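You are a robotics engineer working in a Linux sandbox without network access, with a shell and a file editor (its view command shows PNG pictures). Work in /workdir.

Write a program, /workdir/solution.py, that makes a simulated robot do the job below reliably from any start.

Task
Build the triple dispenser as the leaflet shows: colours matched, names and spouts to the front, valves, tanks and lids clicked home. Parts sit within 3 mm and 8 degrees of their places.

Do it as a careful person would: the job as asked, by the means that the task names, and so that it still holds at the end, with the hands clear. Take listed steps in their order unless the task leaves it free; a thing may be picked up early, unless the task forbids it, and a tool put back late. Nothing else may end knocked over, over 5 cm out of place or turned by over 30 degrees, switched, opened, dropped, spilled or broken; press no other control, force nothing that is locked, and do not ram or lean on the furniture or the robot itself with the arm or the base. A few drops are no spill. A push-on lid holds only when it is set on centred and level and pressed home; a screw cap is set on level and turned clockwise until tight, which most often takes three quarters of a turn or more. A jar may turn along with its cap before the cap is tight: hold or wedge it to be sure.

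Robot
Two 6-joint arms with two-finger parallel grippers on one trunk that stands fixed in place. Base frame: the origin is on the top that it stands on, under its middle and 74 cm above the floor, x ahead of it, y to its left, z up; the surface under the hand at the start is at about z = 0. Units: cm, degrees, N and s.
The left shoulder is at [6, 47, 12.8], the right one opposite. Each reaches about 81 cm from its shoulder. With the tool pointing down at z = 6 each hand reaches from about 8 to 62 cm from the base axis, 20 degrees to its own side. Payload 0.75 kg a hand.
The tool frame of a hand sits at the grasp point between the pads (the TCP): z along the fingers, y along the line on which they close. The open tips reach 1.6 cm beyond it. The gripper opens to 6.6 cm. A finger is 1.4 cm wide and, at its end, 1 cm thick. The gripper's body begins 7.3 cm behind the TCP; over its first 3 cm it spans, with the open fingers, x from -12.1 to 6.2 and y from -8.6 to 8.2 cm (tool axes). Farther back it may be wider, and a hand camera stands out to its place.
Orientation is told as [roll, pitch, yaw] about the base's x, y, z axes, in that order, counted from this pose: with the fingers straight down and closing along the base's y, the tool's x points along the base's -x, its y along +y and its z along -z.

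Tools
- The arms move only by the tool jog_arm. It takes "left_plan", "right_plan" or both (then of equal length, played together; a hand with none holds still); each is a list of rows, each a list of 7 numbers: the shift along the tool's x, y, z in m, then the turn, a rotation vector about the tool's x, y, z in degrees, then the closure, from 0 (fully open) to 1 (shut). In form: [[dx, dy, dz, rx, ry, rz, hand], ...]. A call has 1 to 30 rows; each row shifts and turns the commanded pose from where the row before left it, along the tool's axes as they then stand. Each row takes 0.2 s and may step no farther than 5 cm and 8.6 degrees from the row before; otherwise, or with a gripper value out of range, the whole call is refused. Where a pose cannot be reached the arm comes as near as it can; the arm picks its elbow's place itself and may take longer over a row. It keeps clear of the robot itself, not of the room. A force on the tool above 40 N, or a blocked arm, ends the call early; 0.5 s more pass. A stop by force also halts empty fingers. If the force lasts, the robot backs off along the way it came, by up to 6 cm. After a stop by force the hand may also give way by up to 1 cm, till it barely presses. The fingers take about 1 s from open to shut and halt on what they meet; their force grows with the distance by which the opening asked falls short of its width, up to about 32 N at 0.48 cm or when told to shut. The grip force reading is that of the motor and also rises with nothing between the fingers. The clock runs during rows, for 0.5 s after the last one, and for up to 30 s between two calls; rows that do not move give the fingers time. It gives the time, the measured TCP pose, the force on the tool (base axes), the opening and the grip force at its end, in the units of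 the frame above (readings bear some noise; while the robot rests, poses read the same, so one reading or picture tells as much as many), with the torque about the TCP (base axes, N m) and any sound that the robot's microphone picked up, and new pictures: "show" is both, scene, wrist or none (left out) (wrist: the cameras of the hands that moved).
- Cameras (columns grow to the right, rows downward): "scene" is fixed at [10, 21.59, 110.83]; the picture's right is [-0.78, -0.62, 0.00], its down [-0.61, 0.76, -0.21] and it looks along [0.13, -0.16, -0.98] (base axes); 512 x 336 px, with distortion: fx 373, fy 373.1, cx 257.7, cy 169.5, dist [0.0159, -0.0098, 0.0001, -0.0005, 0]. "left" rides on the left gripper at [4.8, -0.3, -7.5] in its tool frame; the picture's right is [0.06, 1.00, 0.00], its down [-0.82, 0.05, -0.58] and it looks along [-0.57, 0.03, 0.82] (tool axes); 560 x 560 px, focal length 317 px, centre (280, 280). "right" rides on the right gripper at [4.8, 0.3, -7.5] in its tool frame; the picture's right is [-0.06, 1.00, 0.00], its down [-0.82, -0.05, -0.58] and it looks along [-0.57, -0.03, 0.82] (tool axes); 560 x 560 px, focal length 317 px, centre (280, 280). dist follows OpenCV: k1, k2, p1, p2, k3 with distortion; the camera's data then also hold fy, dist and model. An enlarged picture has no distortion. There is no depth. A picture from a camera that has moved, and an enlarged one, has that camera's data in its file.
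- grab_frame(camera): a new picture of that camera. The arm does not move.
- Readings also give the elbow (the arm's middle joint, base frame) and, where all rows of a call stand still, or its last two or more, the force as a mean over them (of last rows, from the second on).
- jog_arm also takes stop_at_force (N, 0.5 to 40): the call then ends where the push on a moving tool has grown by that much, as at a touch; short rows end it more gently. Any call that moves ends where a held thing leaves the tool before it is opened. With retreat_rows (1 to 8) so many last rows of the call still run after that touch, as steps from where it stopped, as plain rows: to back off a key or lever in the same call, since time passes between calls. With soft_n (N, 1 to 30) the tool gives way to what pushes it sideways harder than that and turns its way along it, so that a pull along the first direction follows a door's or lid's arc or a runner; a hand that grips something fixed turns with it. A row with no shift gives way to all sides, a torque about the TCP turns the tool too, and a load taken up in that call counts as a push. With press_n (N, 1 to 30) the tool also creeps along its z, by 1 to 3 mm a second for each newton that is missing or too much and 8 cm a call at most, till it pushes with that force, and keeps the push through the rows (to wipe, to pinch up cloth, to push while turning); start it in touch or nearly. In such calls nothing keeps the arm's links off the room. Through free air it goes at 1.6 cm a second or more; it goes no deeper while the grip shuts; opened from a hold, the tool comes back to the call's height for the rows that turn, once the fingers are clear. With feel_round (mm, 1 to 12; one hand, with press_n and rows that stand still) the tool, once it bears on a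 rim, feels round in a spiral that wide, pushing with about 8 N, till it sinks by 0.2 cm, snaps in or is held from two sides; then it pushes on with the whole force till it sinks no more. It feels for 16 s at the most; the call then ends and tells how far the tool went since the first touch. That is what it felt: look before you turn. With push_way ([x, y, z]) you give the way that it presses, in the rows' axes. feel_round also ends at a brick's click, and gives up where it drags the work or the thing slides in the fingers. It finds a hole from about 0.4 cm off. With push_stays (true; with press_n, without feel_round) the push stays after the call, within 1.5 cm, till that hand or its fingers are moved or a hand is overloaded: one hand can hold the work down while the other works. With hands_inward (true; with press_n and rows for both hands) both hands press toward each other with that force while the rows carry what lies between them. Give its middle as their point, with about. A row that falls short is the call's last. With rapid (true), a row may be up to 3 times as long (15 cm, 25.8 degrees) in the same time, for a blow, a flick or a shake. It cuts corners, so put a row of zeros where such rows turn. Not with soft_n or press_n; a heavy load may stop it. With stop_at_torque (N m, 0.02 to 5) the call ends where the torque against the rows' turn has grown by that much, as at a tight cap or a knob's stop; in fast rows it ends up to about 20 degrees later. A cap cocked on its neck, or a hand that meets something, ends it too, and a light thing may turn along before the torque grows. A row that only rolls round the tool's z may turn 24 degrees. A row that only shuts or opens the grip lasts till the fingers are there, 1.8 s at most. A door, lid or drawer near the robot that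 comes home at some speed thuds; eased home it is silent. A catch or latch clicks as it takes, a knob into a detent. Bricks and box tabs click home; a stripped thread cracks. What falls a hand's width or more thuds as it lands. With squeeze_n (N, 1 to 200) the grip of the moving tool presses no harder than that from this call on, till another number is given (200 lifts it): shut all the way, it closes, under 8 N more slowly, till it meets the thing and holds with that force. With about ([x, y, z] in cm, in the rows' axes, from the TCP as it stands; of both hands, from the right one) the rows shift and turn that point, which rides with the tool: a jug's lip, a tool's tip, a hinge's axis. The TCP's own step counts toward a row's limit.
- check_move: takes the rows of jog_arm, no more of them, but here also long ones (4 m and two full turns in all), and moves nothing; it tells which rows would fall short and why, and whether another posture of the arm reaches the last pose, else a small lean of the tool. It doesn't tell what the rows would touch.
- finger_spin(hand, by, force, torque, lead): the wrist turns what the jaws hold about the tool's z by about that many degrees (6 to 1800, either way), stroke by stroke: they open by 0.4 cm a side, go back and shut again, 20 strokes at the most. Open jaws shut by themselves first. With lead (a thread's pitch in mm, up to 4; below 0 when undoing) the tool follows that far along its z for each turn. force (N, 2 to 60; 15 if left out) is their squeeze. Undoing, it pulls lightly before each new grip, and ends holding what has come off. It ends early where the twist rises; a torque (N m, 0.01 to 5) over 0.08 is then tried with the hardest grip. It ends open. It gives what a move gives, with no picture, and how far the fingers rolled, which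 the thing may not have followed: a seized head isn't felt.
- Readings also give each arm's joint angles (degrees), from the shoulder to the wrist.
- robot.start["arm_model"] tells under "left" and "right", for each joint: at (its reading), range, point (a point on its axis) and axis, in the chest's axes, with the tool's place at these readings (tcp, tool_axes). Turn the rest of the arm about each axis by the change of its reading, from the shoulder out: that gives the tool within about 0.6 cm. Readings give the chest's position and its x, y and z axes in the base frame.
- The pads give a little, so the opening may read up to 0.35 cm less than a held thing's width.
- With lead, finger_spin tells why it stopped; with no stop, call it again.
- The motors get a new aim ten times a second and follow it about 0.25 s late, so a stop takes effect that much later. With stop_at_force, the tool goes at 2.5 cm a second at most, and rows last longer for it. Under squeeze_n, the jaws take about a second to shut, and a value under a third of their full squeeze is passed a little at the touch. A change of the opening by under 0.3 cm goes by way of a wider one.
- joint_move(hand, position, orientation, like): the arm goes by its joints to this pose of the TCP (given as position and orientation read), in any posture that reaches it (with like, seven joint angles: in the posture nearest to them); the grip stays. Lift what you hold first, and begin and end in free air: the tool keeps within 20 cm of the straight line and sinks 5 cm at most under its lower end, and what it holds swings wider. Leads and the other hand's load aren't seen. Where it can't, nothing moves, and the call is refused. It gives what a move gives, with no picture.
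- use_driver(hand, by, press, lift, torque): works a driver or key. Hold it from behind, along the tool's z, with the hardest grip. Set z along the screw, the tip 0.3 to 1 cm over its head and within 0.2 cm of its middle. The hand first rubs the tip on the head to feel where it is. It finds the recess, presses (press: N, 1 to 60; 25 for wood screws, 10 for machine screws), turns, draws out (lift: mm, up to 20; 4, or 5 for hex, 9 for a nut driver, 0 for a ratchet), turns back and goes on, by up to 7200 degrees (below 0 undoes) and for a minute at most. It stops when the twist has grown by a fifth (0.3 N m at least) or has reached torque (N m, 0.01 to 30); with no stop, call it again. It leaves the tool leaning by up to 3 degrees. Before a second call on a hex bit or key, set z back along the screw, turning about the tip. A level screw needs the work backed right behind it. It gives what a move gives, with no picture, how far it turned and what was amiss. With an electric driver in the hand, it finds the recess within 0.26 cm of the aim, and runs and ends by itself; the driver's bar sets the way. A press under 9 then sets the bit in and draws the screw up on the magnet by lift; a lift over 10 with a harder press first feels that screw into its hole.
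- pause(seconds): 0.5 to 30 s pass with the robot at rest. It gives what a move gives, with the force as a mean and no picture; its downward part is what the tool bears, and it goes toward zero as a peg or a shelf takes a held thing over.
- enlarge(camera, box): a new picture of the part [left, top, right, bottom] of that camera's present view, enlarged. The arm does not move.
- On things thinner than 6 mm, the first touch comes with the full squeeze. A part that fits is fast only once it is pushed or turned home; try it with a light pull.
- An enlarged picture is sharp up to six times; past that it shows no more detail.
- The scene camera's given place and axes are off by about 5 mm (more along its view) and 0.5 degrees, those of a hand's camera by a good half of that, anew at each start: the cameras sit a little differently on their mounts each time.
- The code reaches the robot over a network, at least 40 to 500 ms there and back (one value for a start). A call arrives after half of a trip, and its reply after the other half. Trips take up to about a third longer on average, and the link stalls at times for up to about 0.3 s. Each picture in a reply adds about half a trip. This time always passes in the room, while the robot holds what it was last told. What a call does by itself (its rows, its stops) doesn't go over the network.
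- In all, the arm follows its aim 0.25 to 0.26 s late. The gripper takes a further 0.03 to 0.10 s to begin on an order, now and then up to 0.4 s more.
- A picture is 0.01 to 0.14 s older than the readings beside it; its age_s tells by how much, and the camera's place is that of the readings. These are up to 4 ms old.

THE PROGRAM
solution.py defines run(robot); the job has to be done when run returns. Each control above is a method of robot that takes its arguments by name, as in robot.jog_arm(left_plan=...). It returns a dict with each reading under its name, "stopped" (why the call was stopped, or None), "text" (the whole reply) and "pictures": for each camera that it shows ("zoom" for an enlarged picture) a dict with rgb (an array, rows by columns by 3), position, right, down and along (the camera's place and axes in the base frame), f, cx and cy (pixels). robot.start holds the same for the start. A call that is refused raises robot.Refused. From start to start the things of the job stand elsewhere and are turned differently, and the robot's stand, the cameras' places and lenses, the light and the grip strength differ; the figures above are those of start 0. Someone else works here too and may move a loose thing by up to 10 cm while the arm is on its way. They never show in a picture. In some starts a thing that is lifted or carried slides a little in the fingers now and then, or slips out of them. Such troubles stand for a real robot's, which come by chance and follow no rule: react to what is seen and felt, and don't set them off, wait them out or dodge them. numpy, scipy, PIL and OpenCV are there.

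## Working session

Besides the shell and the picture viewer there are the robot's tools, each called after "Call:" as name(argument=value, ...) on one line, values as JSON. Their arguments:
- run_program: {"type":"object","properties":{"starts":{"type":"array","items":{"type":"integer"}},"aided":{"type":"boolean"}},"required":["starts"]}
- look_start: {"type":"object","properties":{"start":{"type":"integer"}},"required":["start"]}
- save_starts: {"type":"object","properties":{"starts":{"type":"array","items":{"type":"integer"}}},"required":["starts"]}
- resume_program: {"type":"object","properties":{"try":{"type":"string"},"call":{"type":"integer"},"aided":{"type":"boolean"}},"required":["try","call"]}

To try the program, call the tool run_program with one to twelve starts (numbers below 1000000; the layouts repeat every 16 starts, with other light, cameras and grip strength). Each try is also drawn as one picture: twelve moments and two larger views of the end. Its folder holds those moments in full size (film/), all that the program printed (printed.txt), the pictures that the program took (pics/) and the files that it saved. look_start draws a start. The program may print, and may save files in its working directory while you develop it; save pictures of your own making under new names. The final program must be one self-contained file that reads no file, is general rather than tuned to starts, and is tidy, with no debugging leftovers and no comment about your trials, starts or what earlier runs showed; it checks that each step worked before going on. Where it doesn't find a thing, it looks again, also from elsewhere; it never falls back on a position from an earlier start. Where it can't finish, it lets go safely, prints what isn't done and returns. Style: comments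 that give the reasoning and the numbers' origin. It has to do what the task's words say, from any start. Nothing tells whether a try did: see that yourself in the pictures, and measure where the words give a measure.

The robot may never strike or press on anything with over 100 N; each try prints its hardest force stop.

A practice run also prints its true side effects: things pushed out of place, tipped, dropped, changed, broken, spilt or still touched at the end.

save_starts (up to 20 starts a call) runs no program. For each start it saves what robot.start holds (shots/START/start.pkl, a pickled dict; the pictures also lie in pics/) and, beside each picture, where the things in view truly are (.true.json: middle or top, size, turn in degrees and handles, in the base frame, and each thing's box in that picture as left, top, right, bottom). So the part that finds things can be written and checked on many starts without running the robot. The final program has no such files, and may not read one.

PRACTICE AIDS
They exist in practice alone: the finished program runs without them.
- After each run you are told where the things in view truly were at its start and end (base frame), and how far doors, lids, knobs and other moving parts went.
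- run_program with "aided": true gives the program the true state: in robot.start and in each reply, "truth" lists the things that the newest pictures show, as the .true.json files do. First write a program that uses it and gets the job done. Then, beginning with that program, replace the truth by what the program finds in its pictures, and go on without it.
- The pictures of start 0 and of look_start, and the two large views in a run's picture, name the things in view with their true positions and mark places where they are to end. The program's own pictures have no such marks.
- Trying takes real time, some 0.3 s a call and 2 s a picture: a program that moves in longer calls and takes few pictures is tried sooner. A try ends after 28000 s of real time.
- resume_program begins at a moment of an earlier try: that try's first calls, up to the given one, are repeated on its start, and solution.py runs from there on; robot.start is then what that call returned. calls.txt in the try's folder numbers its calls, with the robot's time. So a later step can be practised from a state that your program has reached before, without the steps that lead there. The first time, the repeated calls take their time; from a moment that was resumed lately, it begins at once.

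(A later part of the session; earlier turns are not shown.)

```bash
cd /workdir && cat src/10_geom.py src/20_models.py
```

```text
import collections
import functools
import itertools

import cv2
import numpy as np
from scipy.spatial import ConvexHull
from scipy.spatial.transform import Rotation

# ---------------------------------------------------------------------------
# Geometry. Lengths are in cm, angles in degrees, poses are 4 x 4 matrices.
# A twist is a small change of pose: three shifts and a rotation vector.
# ---------------------------------------------------------------------------

norm = np.linalg.norm


def rot(vector):
    return cv2.Rodrigues(np.radians(np.asarray(vector, float)))[0]


def rotvec(pose):
    return Rotation.from_matrix(pose[:3, :3]).as_rotvec(degrees=True)


def frame(position=(0, 0, 0), rotation=np.eye(3)):
    pose = np.eye(4)
    pose[:3, :3], pose[:3, 3] = rotation, position
    return pose


def shift(x=0.0, y=0.0, z=0.0):
    return frame((x, y, z))


def turn(x=0.0, y=0.0, z=0.0):
    return frame(rotation=rot((x, y, z)))


def inv(pose):
    return frame(-pose[:3, :3].T @ pose[:3, 3], pose[:3, :3].T)


def apply(pose, points):
    return np.asarray(points, float) @ pose[:3, :3].T + pose[:3, 3]


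def twist(x):
    return frame(x[:3], rot(x[3:]))


def untwist(pose):
    return np.r_[pose[:3, 3], rotvec(pose)]


def adjoint(pose):
    """Carries a twist given in the axes of `pose` into the axes of its parent."""
    R, p = pose[:3, :3], pose[:3, 3]
    return np.block([[R, np.radians(np.cross(p, R.T).T)], [np.zeros((3, 3)), R]])


def spread(*sigmas):
    return np.diag(np.square(sigmas, dtype=float))


def wrap(angle):
    return (angle + 180.0) % 360.0 - 180.0


def heading(pose):
    return np.degrees(np.arctan2(pose[1, 0], pose[0, 0]))


def angle_between(a, b):
    return np.degrees(np.arctan2(norm(np.cross(a, b)), np.dot(a, b)))


def swing(a, b):
    """The smallest rotation that takes the direction a to the direction b."""
    axis = np.cross(a, b)
    return rot(axis / (norm(axis) + 1e-12) * angle_between(a, b))


# ---------------------------------------------------------------------------
# Shapes. Every thing is a list of convex solids, so that its outline in a
# picture is the hull of the projected corners.
# ---------------------------------------------------------------------------

class Solid:
    """A convex solid. `colour` names what sets its outline off from the
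    background (None: it only hides other things). A `hole` is an opening in a
    face of that colour."""

    def __init__(self, corners, colour=None, hole=False):
        self.corners, self.colour, self.hole = np.asarray(corners, float), colour, hole
        self.planes = np.unique(np.round(ConvexHull(self.corners).equations, 5), axis=0)


def box(xs, ys, zs, radius=0.0):
    """The corners of a box between these bounds, its edges rounded by `radius`."""
    bounds = np.array([xs, ys, zs], float)
    middle, half = bounds.mean(1), np.ptp(bounds, axis=1) / 2
    signs = np.array(list(itertools.product((-1, 1), repeat=3)))
    ways = np.r_[np.eye(3), (1 - np.eye(3)) / 2 ** 0.5] if radius else np.zeros((1, 3))
    return np.concatenate([middle + signs * (half - radius + radius * way) for way in ways])


def lathe(*rings, n=40):
    """The corners of a round body with these (radius, height) rings."""
    a = np.arange(n) * 2 * np.pi / n
    return np.concatenate([np.c_[r * np.cos(a), r * np.sin(a), np.full(n, z)] for r, z in rings])


def both(half):
    return -half, half


# The dispenser's own axes start on the table under the middle valve socket,
# with x to its back and y to its left. Its sizes come from close pictures.
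COLOURS = ("blue", "green", "orange")
PITCH = 8.5        # from column to column
FLOOR = 0.6        # height of the floor of a name plate's slot
DECK = 2.7         # height of the floor of a valve's socket
SLOT_X = -9.21     # the row of slots lies this far before the sockets


def socket(x, y, z, inner, height, colour):
    """A rectangular rim, 0.25 thick, round an opening of these half sizes."""
    (a, b), zs = inner, (z, z + height)
    bars = [((x + s * a, x + s * (a + 0.255)), (y - b - 0.255, y + b + 0.255)) for s in (-1, 1)]
    bars += [((x - a - 0.255, x + a + 0.255), (y + s * b, y + s * (b + 0.255))) for s in (-1, 1)]
    return [Solid(box(xs, ys, zs), colour) for xs, ys in bars]


def base_solids(columns):
    solids = [Solid(box(both(2.9), both(12.5), (0, DECK - 0.02))), Solid(box((-10.8, 2.9), both(12.5), (0, FLOOR - 0.02)))]
    for colour, y in columns.items():
        solids += socket(0, y, DECK, (2.38, 2.38), 0.66, colour)
        solids += socket(SLOT_X, y, FLOOR, (0.78, 2.775), 0.81, colour)
    return solids


# A part's axes start in the middle of its underside, its front towards -x.
@functools.cache
def part_solids(kind, colour):
    if kind == "plate":
        return [Solid(box(both(0.7), both(2.7), (0, 2.4), 0.15), colour)]
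    if kind == "valve":
        return [Solid(box(both(2.3), both(2.3), (0, 3.6), 0.2), colour),
                Solid(lathe((0.7, 3.6), (0.7, 5.08), (0.58, 5.2), n=20), "white"),
                Solid(box((-2.9, -2.3), both(1.5), (2.0, 3.3))),
                Solid(box((-4.9, -2.3), both(0.35), (0.5, 1.9)))]
    if kind == "seal":
        return [Solid(lathe((1.3, 0), (1.3, 0.9)), "black")]
    if kind == "tank":
        return [Solid(lathe((2.4, 0), (2.4, 8.0)), colour)]
    if kind == "strainer":
        return [Solid(lathe((2.35, 2.88), (2.23, 3.0)), "white"),
                Solid(lathe((1.85, 3.0), (1.85, 3.01)), "white", hole=True),
                Solid(lathe((2.34, 1.8), (2.34, 2.87))),
                Solid(lathe((1.85, 0), (2.1, 0.8), (2.1, 1.8)))]
    return [Solid(lathe((2.7, 0), (2.7, 2.25), (2.55, 2.4)), colour)]


TIP = 2.06         # how far the finger tips reach beyond the TCP in the hand cameras' pictures


def finger_solids(opening, margin=0.0):
    """Both fingers in the tool's axes, each a wedge with a bulge at its root.
    A section is (half width, inner face, outer face, z); the wedge's last
    3 cm are exact enough to tell where a hand camera sits."""
    wedge = [(0.515, 0.12, 0.315, TIP), (1.34, 0.25, 1.5, -1.5)]
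    shank = [(1.34, 0.25, 1.5, -1.5), (2.2, 0.35, 2.5, -4.3), (2.1, 0.6, 2.9, -7.0)]
    bulge = [(2.1, 0.3, 2.1, -3.0), (3.0, 0.4, 2.7, -3.9), (3.1, 0.4, 3.0, -4.7), (2.6, 0.5, 3.0, -5.6)]
    solids = []
    for sections, colour in ((wedge, "black"), (shank, None), (bulge, None)):
        corners = np.array([(s * (x + margin), opening / 2 + y, z + margin)
                            for x, inner, outer, z in sections
                            for y in (inner - margin, outer + margin) for s in (-1, 1)])
        solids += [Solid(corners * (1, side, 1), colour) for side in (-1, 1)]
    return solids


def leaflet_solids():
    """An A3 sheet folded like a tent, with its axes in the middle of its lower edge."""
    return [Solid([(x, y, z) for x, z in ((0, 0), (15.2, 26.3), (16, 0)) for y in both(21)])]


def robot_solids():
    """The camera pole and the arms' feet."""
    solids = [Solid(lathe((6, 0), (6, 4), (3.5, 8), (3.5, 50), n=12))]
    for y in both(47):
        solids += [Solid(lathe(*rings, n=12) + (6, y, 0)) for rings in (((11.5, 0), (11.5, 1.5)), ((8, 0), (7, 18)))]
    return solids


class Thing:
    """A part or a piece of the surroundings, and where it is."""

    def __init__(self, kind, colour, pose, solids=None):
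        self.kind, self.colour, self.pose = kind, colour, pose
        self.solids = solids or part_solids(kind, colour)
        self.corners = np.concatenate([solid.corners for solid in self.solids])
        self.front_known = kind not in ("plate", "valve")
        self.evidence = 0.0

    def __str__(self):
        return f"{self.colour} {self.kind}" if self.colour in COLOURS else self.kind

    def middle(self):
        corners = self.solids[0].corners
        return apply(self.pose, (corners.min(0) + corners.max(0)) / 2)

    def shift_to(self, pose):
        """Takes on a better pose, keeping its front the way that it was known."""
        step = {"plate": 180, "valve": 90}.get(self.kind, 360)
        self.pose = max((pose @ turn(z=yaw) for yaw in range(0, 360, step)), key=lambda option: option[:3, 0] @ self.pose[:3, 0])
```

```bash
cd /workdir && cat src/30_vision.py src/40_arm.py
```

```text
# ---------------------------------------------------------------------------
# Vision. A thing's pose is found by moving its model until the model's
# outline lies on the edges of the right colour in the picture.
# ---------------------------------------------------------------------------

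def table_colour(pixels):
    """The commonest tint among the lighter pixels: that of the bare table."""
    pixels = pixels[pixels.sum(1) > 180] + 1.0
    tint = np.log(pixels[:, [0, 2]] / pixels[:, [1]])
    middle = np.median(tint, 0)
    for radius in (0.15, 0.08, 0.05, 0.05):
        distance = norm(tint - middle, axis=1)
        near = distance <= max(radius, distance.min())
        middle = np.median(tint[near], 0)
    return np.median(pixels[near], 0)


def likeness(pixels, colour):
    """How much pixels (divided by the table's colour) look like this colour:
    about 0 for the table and 1 for a solid part. Black and white are told by
    ratios of brightness, so that a shadow does not weaken their edges."""
    red, green, blue = np.moveaxis(pixels, -1, 0)
    mean = (red + green + blue) / 3
    if colour == "black":
        return -np.log(mean + 0.06) / 1.2
    if colour == "white":
        return np.log(np.minimum(np.minimum(red, green), blue) + 0.15) / 0.45
    warm = (red - blue) * 0.707 / (mean + 0.08)
    leafy = (2 * green - red - blue) * 0.408 / (mean + 0.08)
    if colour == "orange":
        return np.clip(warm / 0.6, -0.05, 1.3)
    if colour == "green":
        return np.clip(leafy / 0.42, -0.05, 1.3)
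    return np.clip((-warm - 0.1 - np.maximum(leafy, 0)) / 0.62, -0.05, 1.3)


class View:
    """One picture. Its methods take points and poses in the camera's axes."""

    def __init__(self, picture, white):
        self.image = (picture["rgb"] / white).astype(np.float32)
        self.size = np.array(self.image.shape[1::-1])
        self.f = picture["f"]
        self.centre = np.array([picture["cx"], picture["cy"]]) - 0.5

    def pixels(self, points):
        return self.centre + self.f * points[..., :2] / np.maximum(points[..., 2:], 0.3)

    def rays(self, pixels):
        return np.concatenate([(pixels - self.centre) / self.f, np.ones(pixels.shape[:-1] + (1,))], -1)

    def inside(self, pixels, border=4):
        return ((pixels > border) & (pixels < self.size - 1 - border)).all(-1)

    def sample(self, pixels):
        flat = pixels.reshape(len(pixels), -1, 2).astype(np.float32)
        values = cv2.remap(self.image, flat[..., 0], flat[..., 1], cv2.INTER_LINEAR,
                           borderMode=cv2.BORDER_REPLICATE)
        return values.reshape(pixels.shape[:-1] + (3,))

    def cast(self, scene, pixels):
        """Which of the scene's (solid, pose) each pixel shows (-1: none), and at what depth."""
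        rays, depth, which = self.rays(pixels), np.full(len(pixels), np.inf), np.full(len(pixels), -1)
        for index, (solid, pose) in enumerate(scene):
            corners = apply(pose, solid.corners)
            if corners[:, 2].max() < 0.3:
                continue
            hull = self.pixels(corners)
            near = np.flatnonzero(((pixels > hull.min(0)) & (pixels < hull.max(0))).all(1))
            if len(near):
                normals = solid.planes[:, :3] @ pose[:3, :3].T
                slope = rays[near] @ normals.T + 1e-12
                reach = (normals @ pose[:3, 3] - solid.planes[:, 3]) / slope
                enter = np.where(slope < 0, reach, 0).max(1)
                leave = np.where(slope > 0, reach, np.inf).min(1)
                hit = (enter < leave) & (enter < depth[near])
                depth[near[hit]], which[near[hit]] = enter[hit], index
        return which, depth

    def mask(self, scene, grow=0):
        mask = np.zeros(self.image.shape[:2], np.uint8)
        for solid, pose in scene:
            corners = apply(pose, solid.corners)
            if corners[:, 2].min() > 0.3:
                hull = cv2.convexHull(np.round(self.pixels(corners) * 8).astype(np.int32))
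                cv2.fillConvexPoly(mask, hull, 1, shift=3)
        return (cv2.dilate(mask, np.ones((2 * grow + 1,) * 2, np.uint8)) if grow else mask) > 0

    def align(self, solids, pose, others, reach):
        """Slides a model up to `reach` pixels to where its colours stand out
        most from what surrounds it. Gives the new pose and that contrast."""
        drawn = self.mask([(solid, pose) for solid in solids if solid.colour])
        if not drawn.any():
            return pose, 0.0
        x, y, width, height = cv2.boundingRect(drawn.astype(np.uint8))
        room = reach + 6
        window = np.s_[max(y - room, 0):y + height + room, max(x - room, 0):x + width + room]
        free, total = ~self.mask(others)[window], 0.0
        for colour in {solid.colour for solid in solids} - {None}:
            shape = self.mask([(solid, pose) for solid in solids if solid.colour == colour and not solid.hole])
            shape = (shape & ~self.mask([(solid, pose) for solid in solids if solid.hole]))[window].astype(np.float32)
            pattern = shape - cv2.GaussianBlur(shape, (0, 0), 3)
            like = likeness(self.image[window], colour).clip(0, 1.3)
            detail = cv2.copyMakeBorder((like - cv2.GaussianBlur(like, (0, 0), 8)) * free, *[reach] * 4, cv2.BORDER_CONSTANT)
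            total = total + cv2.matchTemplate(detail, pattern, cv2.TM_CCORR) / (np.abs(pattern).sum() + 30)
        _, contrast, _, place = cv2.minMaxLoc(total)
        middle = np.array([x + width / 2, y + height / 2])
        return frame(rotation=swing(self.rays(middle), self.rays(middle + place - reach))) @ pose, contrast

    def outline(self, solid, pose, step):
        """Points every `step` pixels round a solid's outline: in its own axes,
        in the picture, and the outward directions there."""
        corners = apply(pose, solid.corners)
        if corners[:, 2].min() < 1:
            return np.zeros((0, 3)), np.zeros((0, 2)), np.zeros((0, 2))
        flat = self.pixels(corners)
        a = cv2.convexHull(flat.astype(np.float32), returnPoints=False)[:, 0]
        b = np.roll(a, -1)
        sides = flat[b] - flat[a]
        lengths = norm(sides, axis=1) + 1e-9
        ends = np.r_[0, np.cumsum(lengths)]
        along = np.arange(step / 2, ends[-1], step)
        k = np.searchsorted(ends, along) - 1
        a, b, share = a[k], b[k], ((along - ends[k]) / lengths[k])[:, None]
        pixels = flat[a] + share * sides[k]
        normals = sides[k, ::-1] * (1, -1) / lengths[k, None]
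        normals *= np.sign(((pixels - flat.mean(0)) * normals).sum(1))[:, None]
        share = share * corners[a, 2:] / (share * corners[a, 2:] + (1 - share) * corners[b, 2:])
        return solid.corners[a] * (1 - share) + solid.corners[b] * share, pixels, normals

    def edges(self, pixels, normals, colour, reach):
        """Looks up to `reach` pixels along each normal for the step out of this
        colour. Gives the edge's offset, its strength and the brightness beyond."""
        steps = np.arange(-reach - 4, reach + 4.1, 0.5)
        sideways = np.array([-1.5, 0, 1.5])[:, None] * (normals[:, ::-1] * (1, -1))[:, None, None]
        line = self.sample(pixels[:, None, None] + steps[:, None, None] * normals[:, None, None] + sideways).mean(2)
        total = np.cumsum(likeness(line, colour), 1)
        k, rows = np.arange(8, len(steps) - 8), np.arange(len(pixels))
        strength = (total[:, k - 1] - total[:, k - 6] - total[:, k + 5] + total[:, k]) / 5
        best = np.argmax(np.minimum(strength, 0.4 + 0.3 * strength) * (1 - 0.5 * (steps[k] / reach) ** 2), 1)
        # The share of each pixel that has the inner colour places the edge to a fraction of a pixel.
        around = line[rows[:, None], k[best, None] + np.arange(-7, 8)]
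        inner, outer = around[:, 1:4].mean(1), around[:, -4:-1].mean(1)
        contrast = inner - outer
        share = np.einsum("nkc,nc->nk", around[:, 3:-3] - outer[:, None], contrast)
        share = np.clip(share / ((contrast ** 2).sum(1, keepdims=True) + 1e-9), 0, 1)
        return steps[k[best]] + (share.sum(1) - 4.5) / 2, strength[rows, best], outer.mean(1)


class Fit:
    """A model fitted to a view.

    `pose` and `cov` say where the solids are expected in the camera's axes and
    how surely (as a twist in the solids' own axes); `others` are the (solid,
    pose) that may hide them. Afterwards `pose` and `cov` include what the
    picture shows, `seen` counts the outline points that ought to be visible
    and `support` is the share of them that lie on an edge."""

    # Neighbouring edge points share their errors, so each counts as worse than it is.
    EDGE_SIGMA = 1.3
    WEAKEST_EDGE = 0.14

    def __init__(self, view, solids, pose, cov, others=(), reaches=(14, 8, 4, 3), step=5):
        self.view, self.solids, self.others, self.step = view, solids, list(others), step
        prior, change = np.linalg.inv(cov), np.zeros(6)
        self.pose, self.information = pose, np.zeros((6, 6))
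        for reach in reaches:
            points, targets, normals = self.measure(reach)
            for width in (reach, 0.6 * reach, 0.35 * reach, 0.35 * reach):
                error, slopes = self.errors(points, targets, normals)
                weights = 1 / (1 + (error / width) ** 2) ** 2 / max(self.EDGE_SIGMA, 0.35 * reach) ** 2
                self.information = slopes.T @ (slopes * weights[:, None])
                change -= np.linalg.solve(self.information + prior, slopes.T @ (weights * error) + prior @ change)
                self.pose = pose @ twist(change)
        self.on_edge = np.abs(self.errors(points, targets, normals)[0]) < 1.3
        self.targets = targets
        self.cov = np.linalg.inv(self.information + prior)
        self.change = change
        self.surprise = float(np.sqrt(change @ prior @ change))
        self.hits = int(self.on_edge.sum())
        self.support = self.hits / max(self.seen, 1)

    def measure(self, reach):
        view = self.view
        drawn = [(k, s) for k, s in enumerate(self.solids) if s.colour]
        outlines = [view.outline(solid, self.pose, self.step) for _, solid in drawn]
        owner = np.concatenate([np.full(len(o[0]), k) for (k, _), o in zip(drawn, outlines)]).astype(int)
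        points, pixels, normals = (np.concatenate(column) for column in zip(*outlines))
        scene = [(solid, self.pose) for solid in self.solids] + self.others
        colours = np.array([solid.colour or "" for solid, _ in scene] + [""])
        colour, hole = colours[owner], np.array([s.hole for s in self.solids])[owner]
        # A point counts if nothing lies before it, and its own colour does not go on beyond it.
        own = len(self.solids)
        within = view.cast(scene, pixels - 0.7 * normals)[0]
        beyond, behind = view.cast(scene, pixels + 3 * normals)
        open_beyond = (colours[beyond] != colour) & ((beyond < own) | (behind > apply(self.pose, points)[:, 2] - 0.6))
        visible = (within < own) & (colours[within] == colour) & (hole | open_beyond) & view.inside(pixels)
        self.seen = int(visible.sum())
        normals = np.where(hole[:, None], -normals, normals)
        found, offsets = np.zeros(len(points), bool), np.zeros(len(points))
        for name in set(colour[visible]):
            k = np.flatnonzero(visible & (colour == name))
            offsets[k], strength, outside = view.edges(pixels[k], normals[k], name, reach)
            # Where black lies beyond, the edge is a finger's and not the thing's.
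            found[k] = (strength > self.WEAKEST_EDGE) & (outside > 0.2)
        return points[found], (pixels + offsets[:, None] * normals)[found], normals[found]

    def errors(self, points, targets, normals):
        """The points' distances from their edges, and how these change with a twist."""
        seen = apply(self.pose, points)
        depth = np.maximum(seen[:, 2:], 0.3)
        slope = np.c_[normals, -(normals * seen[:, :2]).sum(1, keepdims=True) / depth] * self.view.f / depth
        slope = slope @ self.pose[:3, :3]
        error = ((self.view.pixels(seen) - targets) * normals).sum(1)
        return error, np.c_[slope, np.radians(np.cross(points, slope))]


# ---------------------------------------------------------------------------
# The arms. Joints: waist, shoulder, elbow, forearm roll, wrist pitch, tool
# roll. Link lengths and ranges are those of robot.start["arm_model"].
# ---------------------------------------------------------------------------

SHOULDERS = {"left": np.array([6.0, 47.0, 12.8]), "right": np.array([6.0, -47.0, 12.8])}
UPPER_ARM, FOREARM, HAND = np.array([6.0, 0.0, 30.0]), 30.0, 19.97
JOINT_AXES = (2, 1, 1, 2, 1, 2)
DOWN = frame(rotation=np.diag([-1.0, 1.0, -1.0]))    # the tool at roll = pitch = yaw = 0


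def links(q, side):
    """The frame of each joint after it has turned, and last the tool's."""
    pose, frames = frame(SHOULDERS[side]), []
    offsets = (0, 0, 0), (0, 0, 0), UPPER_ARM, (0, 0, FOREARM), (0, 0, 0), (0, 0, 0)
    for angle, axis, offset in zip(q, JOINT_AXES, offsets):
        pose = pose @ frame(offset, rot(np.eye(3)[axis] * angle))
        frames.append(pose)
    return frames + [pose @ shift(z=HAND)]


def forward(q, side):
    return links(q, side)[-1]


def jacobian(q, side):
    """The tool's twist, in its own axes, for a degree of each joint."""
    *joints, tool = links(q, side)
    return np.array([adjoint(inv(tool) @ joint)[:, 3 + axis] for joint, axis in zip(joints, JOINT_AXES)]).T


def inverse(pose, side):
    """The joint angles for a tool pose, elbow up, or None beyond the reach."""
    x, y, z = pose[:3, 3] - HAND * pose[:3, 2] - SHOULDERS[side]
    upper, span = norm(UPPER_ARM), norm((x, y, z))
    bend = (span ** 2 - upper ** 2 - FOREARM ** 2) / (2 * upper * FOREARM)
    if abs(bend) >= 1:
        return None
    bend, crook = np.arccos(bend), np.arctan2(UPPER_ARM[0], UPPER_ARM[2])
    lean = np.arctan2(np.hypot(x, y), z) - np.arctan2(FOREARM * np.sin(bend), upper + FOREARM * np.cos(bend))
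    arm = np.degrees([np.arctan2(y, x), lean - crook, bend + crook])
    rest = (rot((0, 0, arm[0])) @ rot((0, arm[1] + arm[2], 0))).T @ pose[:3, :3]
    return np.r_[arm, np.degrees([np.arctan2(rest[1, 2], rest[0, 2]), np.arccos(np.clip(rest[2, 2], -1, 1)),
                                  np.arctan2(rest[2, 1], -rest[2, 0])])]


def picture_pose(picture):
    axes = np.c_[picture["right"], picture["down"], picture["along"]]
    return frame(picture["position"], Rotation.from_matrix(axes).as_matrix())


def read_pose(reading, side):
    turned = Rotation.from_euler("xyz", reading[side + "_orientation"], degrees=True)
    return frame(reading[side + "_position"], turned.as_matrix()) @ DOWN


class Calibration:
    """A Kalman filter for what the readings do not tell: the dispenser's place
    (x, y, z, heading) and, for each arm, the offsets of its joints, their
    momentary play and how its camera sits on the hand."""

    BASE = slice(0, 4)
    OFFSETS = {"left": slice(4, 10), "right": slice(22, 28)}
    PLAY = {"left": slice(10, 16), "right": slice(28, 34)}
    MOUNT = {"left": slice(16, 22), "right": slice(34, 40)}
    PLAY_SIGMA = np.array([0.1, 0.12, 0.12, 0.2, 0.2, 0.2])

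    def __init__(self):
        # Most of the 2 to 6 degrees that a hand is off come from its wrist.
        arm = [1.0, 1.0, 1.0, 2.8, 2.0, 2.5, *self.PLAY_SIGMA, 0.25, 0.25, 0.35, 0.3, 0.3, 0.3]
        self.state, self.cov = np.zeros(40), spread(3, 3, 0.2, 3, *arm, *arm)

    def base(self):
        return shift(*self.state[:3]) @ turn(z=self.state[3])

    def offsets(self, side):
        return self.state[self.OFFSETS[side]] + self.state[self.PLAY[side]]

    def moved(self, side, travel):
        """The play of a joint is partly forgotten as the arm moves."""
        keep = np.ones(40)
        keep[self.PLAY[side]] = np.exp(-(np.abs(travel) + 0.3 * np.abs(travel).max()) / 25 - 0.01)
        self.state *= keep
        self.cov *= np.outer(keep, keep)
        self.cov[self.PLAY[side], self.PLAY[side]] += np.diag((1 - keep[self.PLAY[side]] ** 2) * self.PLAY_SIGMA ** 2)

    def update(self, expect, fit, own):
        """Takes in a fit. `expect()` gives the pose that the state predicts for
        it and how that changes with the state; `own` is the covariance of what
        the state does not cover."""
        weight = fit.information @ np.linalg.inv(np.eye(6) + own @ fit.information)
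        before = self.state.copy()
        for _ in range(3):
            pose, slopes = expect()
            gain = self.cov @ slopes.T @ np.linalg.solve(np.eye(6) + weight @ slopes @ self.cov @ slopes.T, weight)
            self.state = before + gain @ (untwist(inv(pose) @ fit.pose) + slopes @ (self.state - before))
        self.cov -= gain @ slopes @ self.cov
        self.cov = (self.cov + self.cov.T) / 2


class Arm:
    """One arm. Poses are true ones, as far as the calibration knows them; `q`
    are the joint angles as read and `command` those that the motors aim at."""

    # Friction keeps each joint this far behind its aim, and weight this much more.
    BAND = np.array([0.08, 0.85, 0.4, 0.18, 0.2, 0.18])
    SAG = np.array([0.0, -0.2, -0.1, 0.0, 0.0, 0.0])

    def __init__(self, robot, side, calibration):
        self.robot, self.side, self.calibration = robot, side, calibration
        self.q, self.closure = inverse(read_pose(robot.start, side), side), 0.0
        self.take(robot.start)
        self.sag, self.way = self.SAG.copy(), np.zeros(6)
        self.command = self.q + self.sag
        self.nominal_mount = inv(read_pose(robot.start, side)) @ picture_pose(robot.start["pictures"][side])

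    def take(self, reply):
        self.reply, self.opening = reply, reply[self.side + "_grip_width"]
        self.is_read_at(read_pose(reply, self.side))

    def is_read_at(self, pose):
        travel = wrap(inverse(pose, self.side) - self.q)
        self.calibration.moved(self.side, travel)
        self.q = self.q + travel

    def true_joints(self):
        return self.q + self.calibration.offsets(self.side)

    def pose(self):
        return forward(self.true_joints(), self.side)

    def mount(self):
        return self.nominal_mount @ twist(self.calibration.state[Calibration.MOUNT[self.side]])

    def camera(self):
        return self.pose() @ self.mount()

    def joints_for(self, pose):
        q = inverse(pose, self.side)
        return None if q is None else q - self.calibration.offsets(self.side)

    def rows(self, commands, pace):
        """Rows that lead the aim through these joint angles, evenly in each
        joint; at pace 1 they are nine tenths of the longest allowed."""
        rows, last = [], self.command
        for command in commands:
            count = 1
            while True:
                poses = [forward(last + (command - last) * k / count, self.side) for k in range(count + 1)]
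                steps = np.array([untwist(inv(a) @ b) for a, b in zip(poses, poses[1:])])
                size = max(norm(steps[:, :3], axis=1).max() / 4.5, norm(steps[:, 3:], axis=1).max() / 7.7,
                           np.abs(command - last).max() / count / 10) / pace
                if size <= 1:
                    break
                count = max(count + 1, int(count * size))
            rows += [[*step[:3] / 100, *step[3:], self.closure] for step in steps]
            last = command
        self.command = last
        return rows

    def send(self, rows, **options):
        """Plays rows; False if they were cut short. The aim is then somewhere
        near the tool, and the next moves will show just where."""
        for first in range(0, len(rows), 30):
            plan = [[float(value) for value in row] for row in rows[first:first + 30]]
            self.take(self.robot.jog_arm(**{self.side + "_plan": plan}, **options))
            if self.reply["stopped"] or "press_n" in options:
                self.sag, self.way = self.SAG.copy(), np.zeros(6)
                self.command = self.q + self.sag
            if self.reply["stopped"]:
                return False
        return True

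    def still(self, count=1):
        return [[0, 0, 0, 0, 0, 0, self.closure]] * count

    def follow(self, waypoints, pace=1.0, **options):
        """Moves through joint waypoints, leading each joint by its friction."""
        commands, last, way, start = [], self.q, self.way, self.q
        for q in waypoints:
            moves = np.abs(q - last) > 0.03
            way = np.where(moves, np.sign(q - last), way)
            commands.append(np.where(moves, q + self.sag + way * self.BAND, commands[-1] if commands else self.command))
            last = np.where(moves, q, last)
        self.way = way
        if not self.send(self.rows(commands, pace) + self.still(), **options):
            return False
        # A joint that has moved lies at the edge of its band, which shows its sag.
        moved = np.abs(self.q - start) > 0.05
        self.sag = np.where(moved, self.command - self.q - way * self.BAND, self.sag)
        return True

    def line(self, goal, pace=0.6, **options):
        """Moves the tool straight to a pose."""
        start = self.pose()
        change = untwist(inv(start) @ goal)
        count = int(max(norm(change[:3]) / (4.2 * pace), norm(change[3:]) / (7 * pace))) + 1
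        waypoints = [self.joints_for(start @ twist(change * k / count)) for k in range(1, count + 1)]
        return self.follow(waypoints, **options)

    def grip(self, opening, **options):
        self.closure = float(np.clip(1 - opening / 6.6, 0, 1))
        return self.send(self.still(3), **options)
```

```bash
cd /workdir && cat src/50_eye.py
```

```text
# ---------------------------------------------------------------------------
# The hand cameras, tied to the calibration.
# ---------------------------------------------------------------------------

# What no model of a fixed thing gets right: shifts and turns of its fit.
MODEL_ERROR = spread(0.025, 0.025, 0.04, 0.15, 0.15, 0.08)


class Eye:
    """The camera on an arm's hand, with its latest picture."""

    def __init__(self, arm):
        self.arm, self.calibration = arm, arm.calibration
        picture = arm.robot.start["pictures"][arm.side]
        # The fingers fill the sides of a picture from row 205 down; the table shows above them.
        self.white = table_colour(picture["rgb"][:200].reshape(-1, 3))
        self.view = View(picture, self.white)
        self.find_mount()

    def look(self):
        picture = self.arm.robot.grab_frame(camera=self.arm.side)["pictures"][self.arm.side]
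        self.arm.is_read_at(picture_pose(picture) @ inv(self.arm.nominal_mount))
        self.view = View(picture, self.white)

    def zoom(self, point, radius):
        """An enlarged view of a ball round a point."""
        seen = apply(inv(self.arm.camera()), point)
        half = np.clip(self.view.f * radius / max(seen[2], 1), self.view.size[0] / 12, self.view.size[0] / 2 - 1)
        middle = np.clip(self.view.pixels(seen), half, self.view.size - half)
        box = [int(round(value)) for value in (*(middle - half), *(middle + half))]
        return View(self.arm.robot.enlarge(camera=self.arm.side, box=box)["pictures"]["zoom"], self.white)

    def find_mount(self):
        """The fingers' outline tells how the camera really sits on the hand."""
        rows = Calibration.MOUNT[self.arm.side]

        def expect():
            slopes = np.zeros((6, 40))
            slopes[:, rows] = -adjoint(self.arm.mount())
            return inv(self.arm.mount()), slopes

        pose, slopes = expect()
        fit = Fit(self.view, finger_solids(self.arm.opening), pose, slopes @ self.calibration.cov @ slopes.T,
                  reaches=(30, 22, 12, 6, 3, 3), step=3)
        if fit.support > 0.8:
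            self.calibration.update(expect, fit, spread(0.02, 0.02, 0.03, 0.05, 0.05, 0.05))

    def fingers(self, margin=0.12):
        return [(solid, inv(self.arm.mount())) for solid in finger_solids(self.arm.opening, margin)]

    def scene(self, things):
        """These things as (solid, pose) in the camera's axes."""
        to_camera = inv(self.arm.camera())
        return [(solid, to_camera @ thing.pose) for thing in things for solid in thing.solids]

    def carried(self, part):
        """The same for a part in this hand, whose pose is in the tool's axes."""
        return [(solid, inv(self.arm.mount()) @ part.pose) for solid in part.solids] if part else []

    def expectation(self, pose, on_base):
        """A function that predicts where the camera sees a pose, given in the
        dispenser's axes or the robot's, and how that depends on the calibration."""
        side = self.arm.side

        def expect():
            slopes = np.zeros((6, 40))
            world = self.calibration.base() @ pose if on_base else pose
            if on_base:
                slopes[:, Calibration.BASE] = adjoint(inv(world) @ frame(self.calibration.state[:3]))[:, [0, 1, 2, 5]]
            joints = -adjoint(inv(world) @ self.arm.pose()) @ jacobian(self.arm.true_joints(), side)
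            slopes[:, Calibration.OFFSETS[side]] = slopes[:, Calibration.PLAY[side]] = joints
            slopes[:, Calibration.MOUNT[side]] = -adjoint(inv(world) @ self.arm.camera())
            return inv(self.arm.camera()) @ world, slopes

        return expect

    def fit(self, solids, expect, own, others, view=None, start=None):
        """Fits solids near where they are expected, searching as far as that is in doubt."""
        view = view or self.view
        pose, slopes = expect()
        cov = 2 * slopes @ self.calibration.cov @ slopes.T + own
        corners = np.concatenate([solid.corners for solid in solids if solid.colour])
        seen = apply(pose, corners)
        corners = corners[view.inside(view.pixels(seen), -40) & (seen[:, 2] > 1)]
        doubt = 0.0
        for change in np.linalg.cholesky(cov).T:
            moved = view.pixels(apply(pose @ twist(change), corners)) - view.pixels(apply(pose, corners))
            doubt += (moved ** 2).sum(1).mean() if len(corners) else 0
        reach = int(np.clip(2.5 * doubt ** 0.5, 5, 60))
        if start is None:
            start = view.align(solids, pose, others, reach)[0] if reach > 9 else pose
        return Fit(view, solids, start, cov, others, reaches=(min(reach, 14), min(reach, 8), 5, 3, 3))

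    def find_dispenser(self):
        """Searches the picture, redrawn as from above, for the three coloured
        pairs of rims. Gives a score (near 3 for a clear view), pose and colour order."""
        per_cm, best = 2.5, (0.0, None, None)
        steps = np.arange(-34, 34, 1 / per_cm)
        across = np.abs(np.arange(-10, 11)) / per_cm
        for yaw in range(-24, 25, 4):
            ahead = shift(34, 0, 0) @ turn(z=yaw)
            columns = dict.fromkeys(COLOURS, 0.0)
            for x, z, (a, b) in ((0, DECK + 0.66, (2.5, 2.5)), (SLOT_X, FLOOR + 0.81, (0.9, 2.9))):
                grid = np.stack(np.meshgrid(steps + x, steps, [z], indexing="ij"), -1)[:, :, 0]
                pixels = self.view.pixels(apply(inv(self.arm.camera()) @ ahead, grid))
                above = self.view.sample(pixels)
                off_rim = np.maximum(across[:, None] - a, across - b)
                near, far = np.exp(-(off_rim / 0.4) ** 2), np.exp(-off_rim ** 2)
                for colour in COLOURS:
                    like = likeness(above, colour).clip(0, 1) * self.view.inside(pixels)
                    rim = cv2.filter2D(like, -1, near / near.sum() - far / far.sum())
                    columns[colour] = columns[colour] + np.sqrt(cv2.dilate(rim, None).clip(0))
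            for order in itertools.permutations(COLOURS):
                total = sum(np.roll(columns[colour], round(k * PITCH * per_cm), 1) for colour, k in zip(order, (-1, 0, 1)))
                _, score, _, (j, i) = cv2.minMaxLoc(cv2.GaussianBlur(total, (0, 0), 1))
                if score > best[0]:
                    best = score, ahead @ shift(steps[i], steps[j]), order
        return best

    def leaflet_scores(self, poses):
        """For each pose, how much whiter the picture is inside the sheet's edges than outside."""
        across, up = np.linspace(-20, 20, 24), np.linspace(1, 20, 8)
        white = likeness(cv2.GaussianBlur(self.view.image, (0, 0), 1), "white").clip(0, 1.2)
        white[self.view.mask(self.fingers(0.4))] = np.nan
        sides = []
        for inset in (0.6, -0.6):
            edge = [(inset, y, 0) for y in across] + [(x, y, 0) for x in up for y in both(21 - inset)]
            edge = np.c_[apply(turn(y=-60), edge), np.ones(len(edge))]
            pixels = self.view.pixels((edge @ (inv(self.arm.camera()) @ poses).transpose(0, 2, 1))[..., :3])
            columns, rows = np.moveaxis(np.round(pixels).astype(int).clip(0, self.view.size - 1), -1, 0)
            sides.append(np.where(self.view.inside(pixels), white[rows, columns], np.nan))
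        return np.nansum((sides[0] - sides[1]).clip(-0.4, 0.4), 1)

    def spot(self, known):
        """The loose parts in the picture. `known` things are looked past."""
        view, camera = self.view, self.arm.camera()
        others = self.scene(known) + self.fingers()
        rays = view.rays(np.stack(np.meshgrid(*map(np.arange, view.size)), -1)) @ camera[:3, :3].T
        ground = camera[:3, 3] + rays * (camera[2, 3] - 2) / np.maximum(-rays[..., 2:], 0.01)
        # Past 60 degrees from the vertical, things hide each other and their places are too unsure.
        free = (-rays[..., 2] > 0.5 * norm(rays, axis=2)) & (np.abs(ground[..., :2] - (38, 0)) < (36, 70)).all(2)
        free &= ~view.mask(others, grow=2)
        smooth, found = cv2.GaussianBlur(view.image, (0, 0), 1), []
        for colour in (*COLOURS, "black", "white"):
            like = likeness(smooth, colour)
            if colour == "white":
                like = like - cv2.morphologyEx(like, cv2.MORPH_OPEN, np.ones((25, 25), np.uint8))
            patches = (like > (0.55 if colour == "black" else 0.25)) & free
            for contour in cv2.findContours(patches.astype(np.uint8), cv2.RETR_EXTERNAL, cv2.CHAIN_APPROX_NONE)[0]:
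                contour = contour if colour in COLOURS else cv2.convexHull(contour)
                if cv2.contourArea(contour) > 50:
                    blob = cv2.drawContours(np.zeros(free.shape, np.uint8), [contour], 0, 1, -1) > 0
                    match = self.identify(blob & free, colour, float(np.median(like[blob])), free, others)
                    if match:
                        found.append(match)
                        free &= ~view.mask(self.scene([match]))
        return found

    def identify(self, blob, colour, depth_of_colour, free, others):
        """Tries each kind of part on a patch of colour. Gives the part that fits best, if any does."""
        view, camera, best = self.view, self.arm.camera(), (0, None)
        # The table shows through a tank, which leaves it little more than half the colour.
        kinds = ["tank"] * (depth_of_colour < 0.9) + ["plate", "valve", "lid"] * (depth_of_colour > 0.6)
        kinds = {"white": ["strainer"], "black": ["seal"]}.get(colour, kinds)
        target = np.argwhere(blob).mean(0)[::-1]

        def on_table(pixel, height):
            ray = camera[:3, :3] @ view.rays(pixel)
            return (camera[:3, 3] - ray * (camera[2, 3] - height) / ray[2]) * (1, 1, 0)

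        for kind in kinds:
            trials = []
            for yaw in range(0, {"plate": 180, "valve": 90}.get(kind, 1), 15):
                part = Thing(kind, colour, turn(z=yaw))
                height = part.middle()[2]
                part.pose[:3, 3] = on_table(target, height)
                for _ in range(3):
                    shape = view.mask(self.scene([part])[:1]) & free
                    moments = cv2.moments(shape.astype(np.uint8))
                    middle = np.array([moments["m10"], moments["m01"]]) / moments["m00"] if shape.any() else target
                    part.pose[:3, 3] += on_table(target, height) - on_table(middle, height)
                trials.append(((shape & blob).sum() / (shape | blob).sum(), part))
            overlap, part = max(trials, key=lambda trial: trial[0])
            if overlap > 0.5:
                fit = self.fit(part.solids, self.expectation(part.pose, False), spread(0.4, 0.4, 0.05, 0.3, 0.3, 8), others)
                part.pose, part.evidence = camera @ fit.pose, fit.hits * fit.support * overlap ** 2
                score = overlap + fit.support
                if fit.support > 0.6 and fit.hits > 6 and score > best[0]:
                    best = score, part
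        return best[1]

    def read_front(self, part, others):
        """Looks closely for a plate's name or a valve's spout. If the picture
        tells, turns the part's pose so that they face its front and returns True."""
        if part.kind == "plate" and abs(self.facing(part)) < 0.33:
            return False
        view = self.zoom(part.middle(), 6)
        others = self.scene(others) + self.fingers()
        fit = self.fit(part.solids, self.expectation(part.pose, False), spread(0.15, 0.15, 0.05, 0.3, 0.3, 3), others, view)
        if fit.support < 0.6:
            return False

        def visible(points, pose):
            """The pixels of those of the points that nothing hides."""
            seen = apply(pose, points)
            pixels = view.pixels(seen)
            depth = view.cast([(solid, pose) for solid in part.solids[:2]] + others, pixels)[1]
            return pixels[view.inside(pixels) & (depth > seen[:, 2] - 0.1)]

        if part.kind == "plate":
            away = 0 if self.facing(part) > 0 else 180
            grid = [(-0.7, y, z) for y in np.linspace(-1.6, 1.6, 50) for z in np.linspace(1.1, 1.9, 12)]
            pixels = visible(grid, fit.pose @ turn(z=away))
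            if len(pixels) < len(grid) / 2:
                return False
            # White letters lift the colour's weakest channel well above that of the bare face.
            weakest = view.sample(pixels[:, None]).min(2)
            lettered = (weakest > 1.5 * np.percentile(weakest, 20) + 0.03).mean()
            part.dbg = lettered, view, pixels
            if 0.03 < lettered < 0.1:
                return False
            yaw = away if lettered >= 0.1 else away + 180
        else:
            # Polished metal mirrors light and dark in streaks, where the table is even.
            light = np.log(cv2.GaussianBlur(view.image.mean(2), (0, 0), 1.5) + 0.1)
            streaks = np.hypot(*np.gradient(light)) * view.f / fit.pose[2, 3]
            grid = [(x, y, 1.5) for x in np.linspace(-4.6, -3, 16) for y in np.linspace(-0.4, 0.4, 7)]
            shares = []
            for yaw in range(0, 360, 90):
                columns, rows = visible(grid, fit.pose @ turn(z=yaw)).astype(int).T
                shares.append((streaks[rows, columns] > 1.0).mean() if len(rows) > 25 else np.nan)
            shares = np.array(shares)
            part.dbg = shares, view, np.zeros((0, 2))
            if (shares > 0.35).sum() != 1 or (shares > 0.2).sum() != 1:
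                return False
            yaw = 90 * np.nanargmax(shares)
        part.pose, part.front_known = part.pose @ turn(z=yaw), True
        return True

    def facing(self, part):
        """The cosine between a part's front and the way to the camera."""
        way = self.arm.camera()[:3, 3] - part.middle()
        return -part.pose[:3, 0] @ way / norm(way)
```

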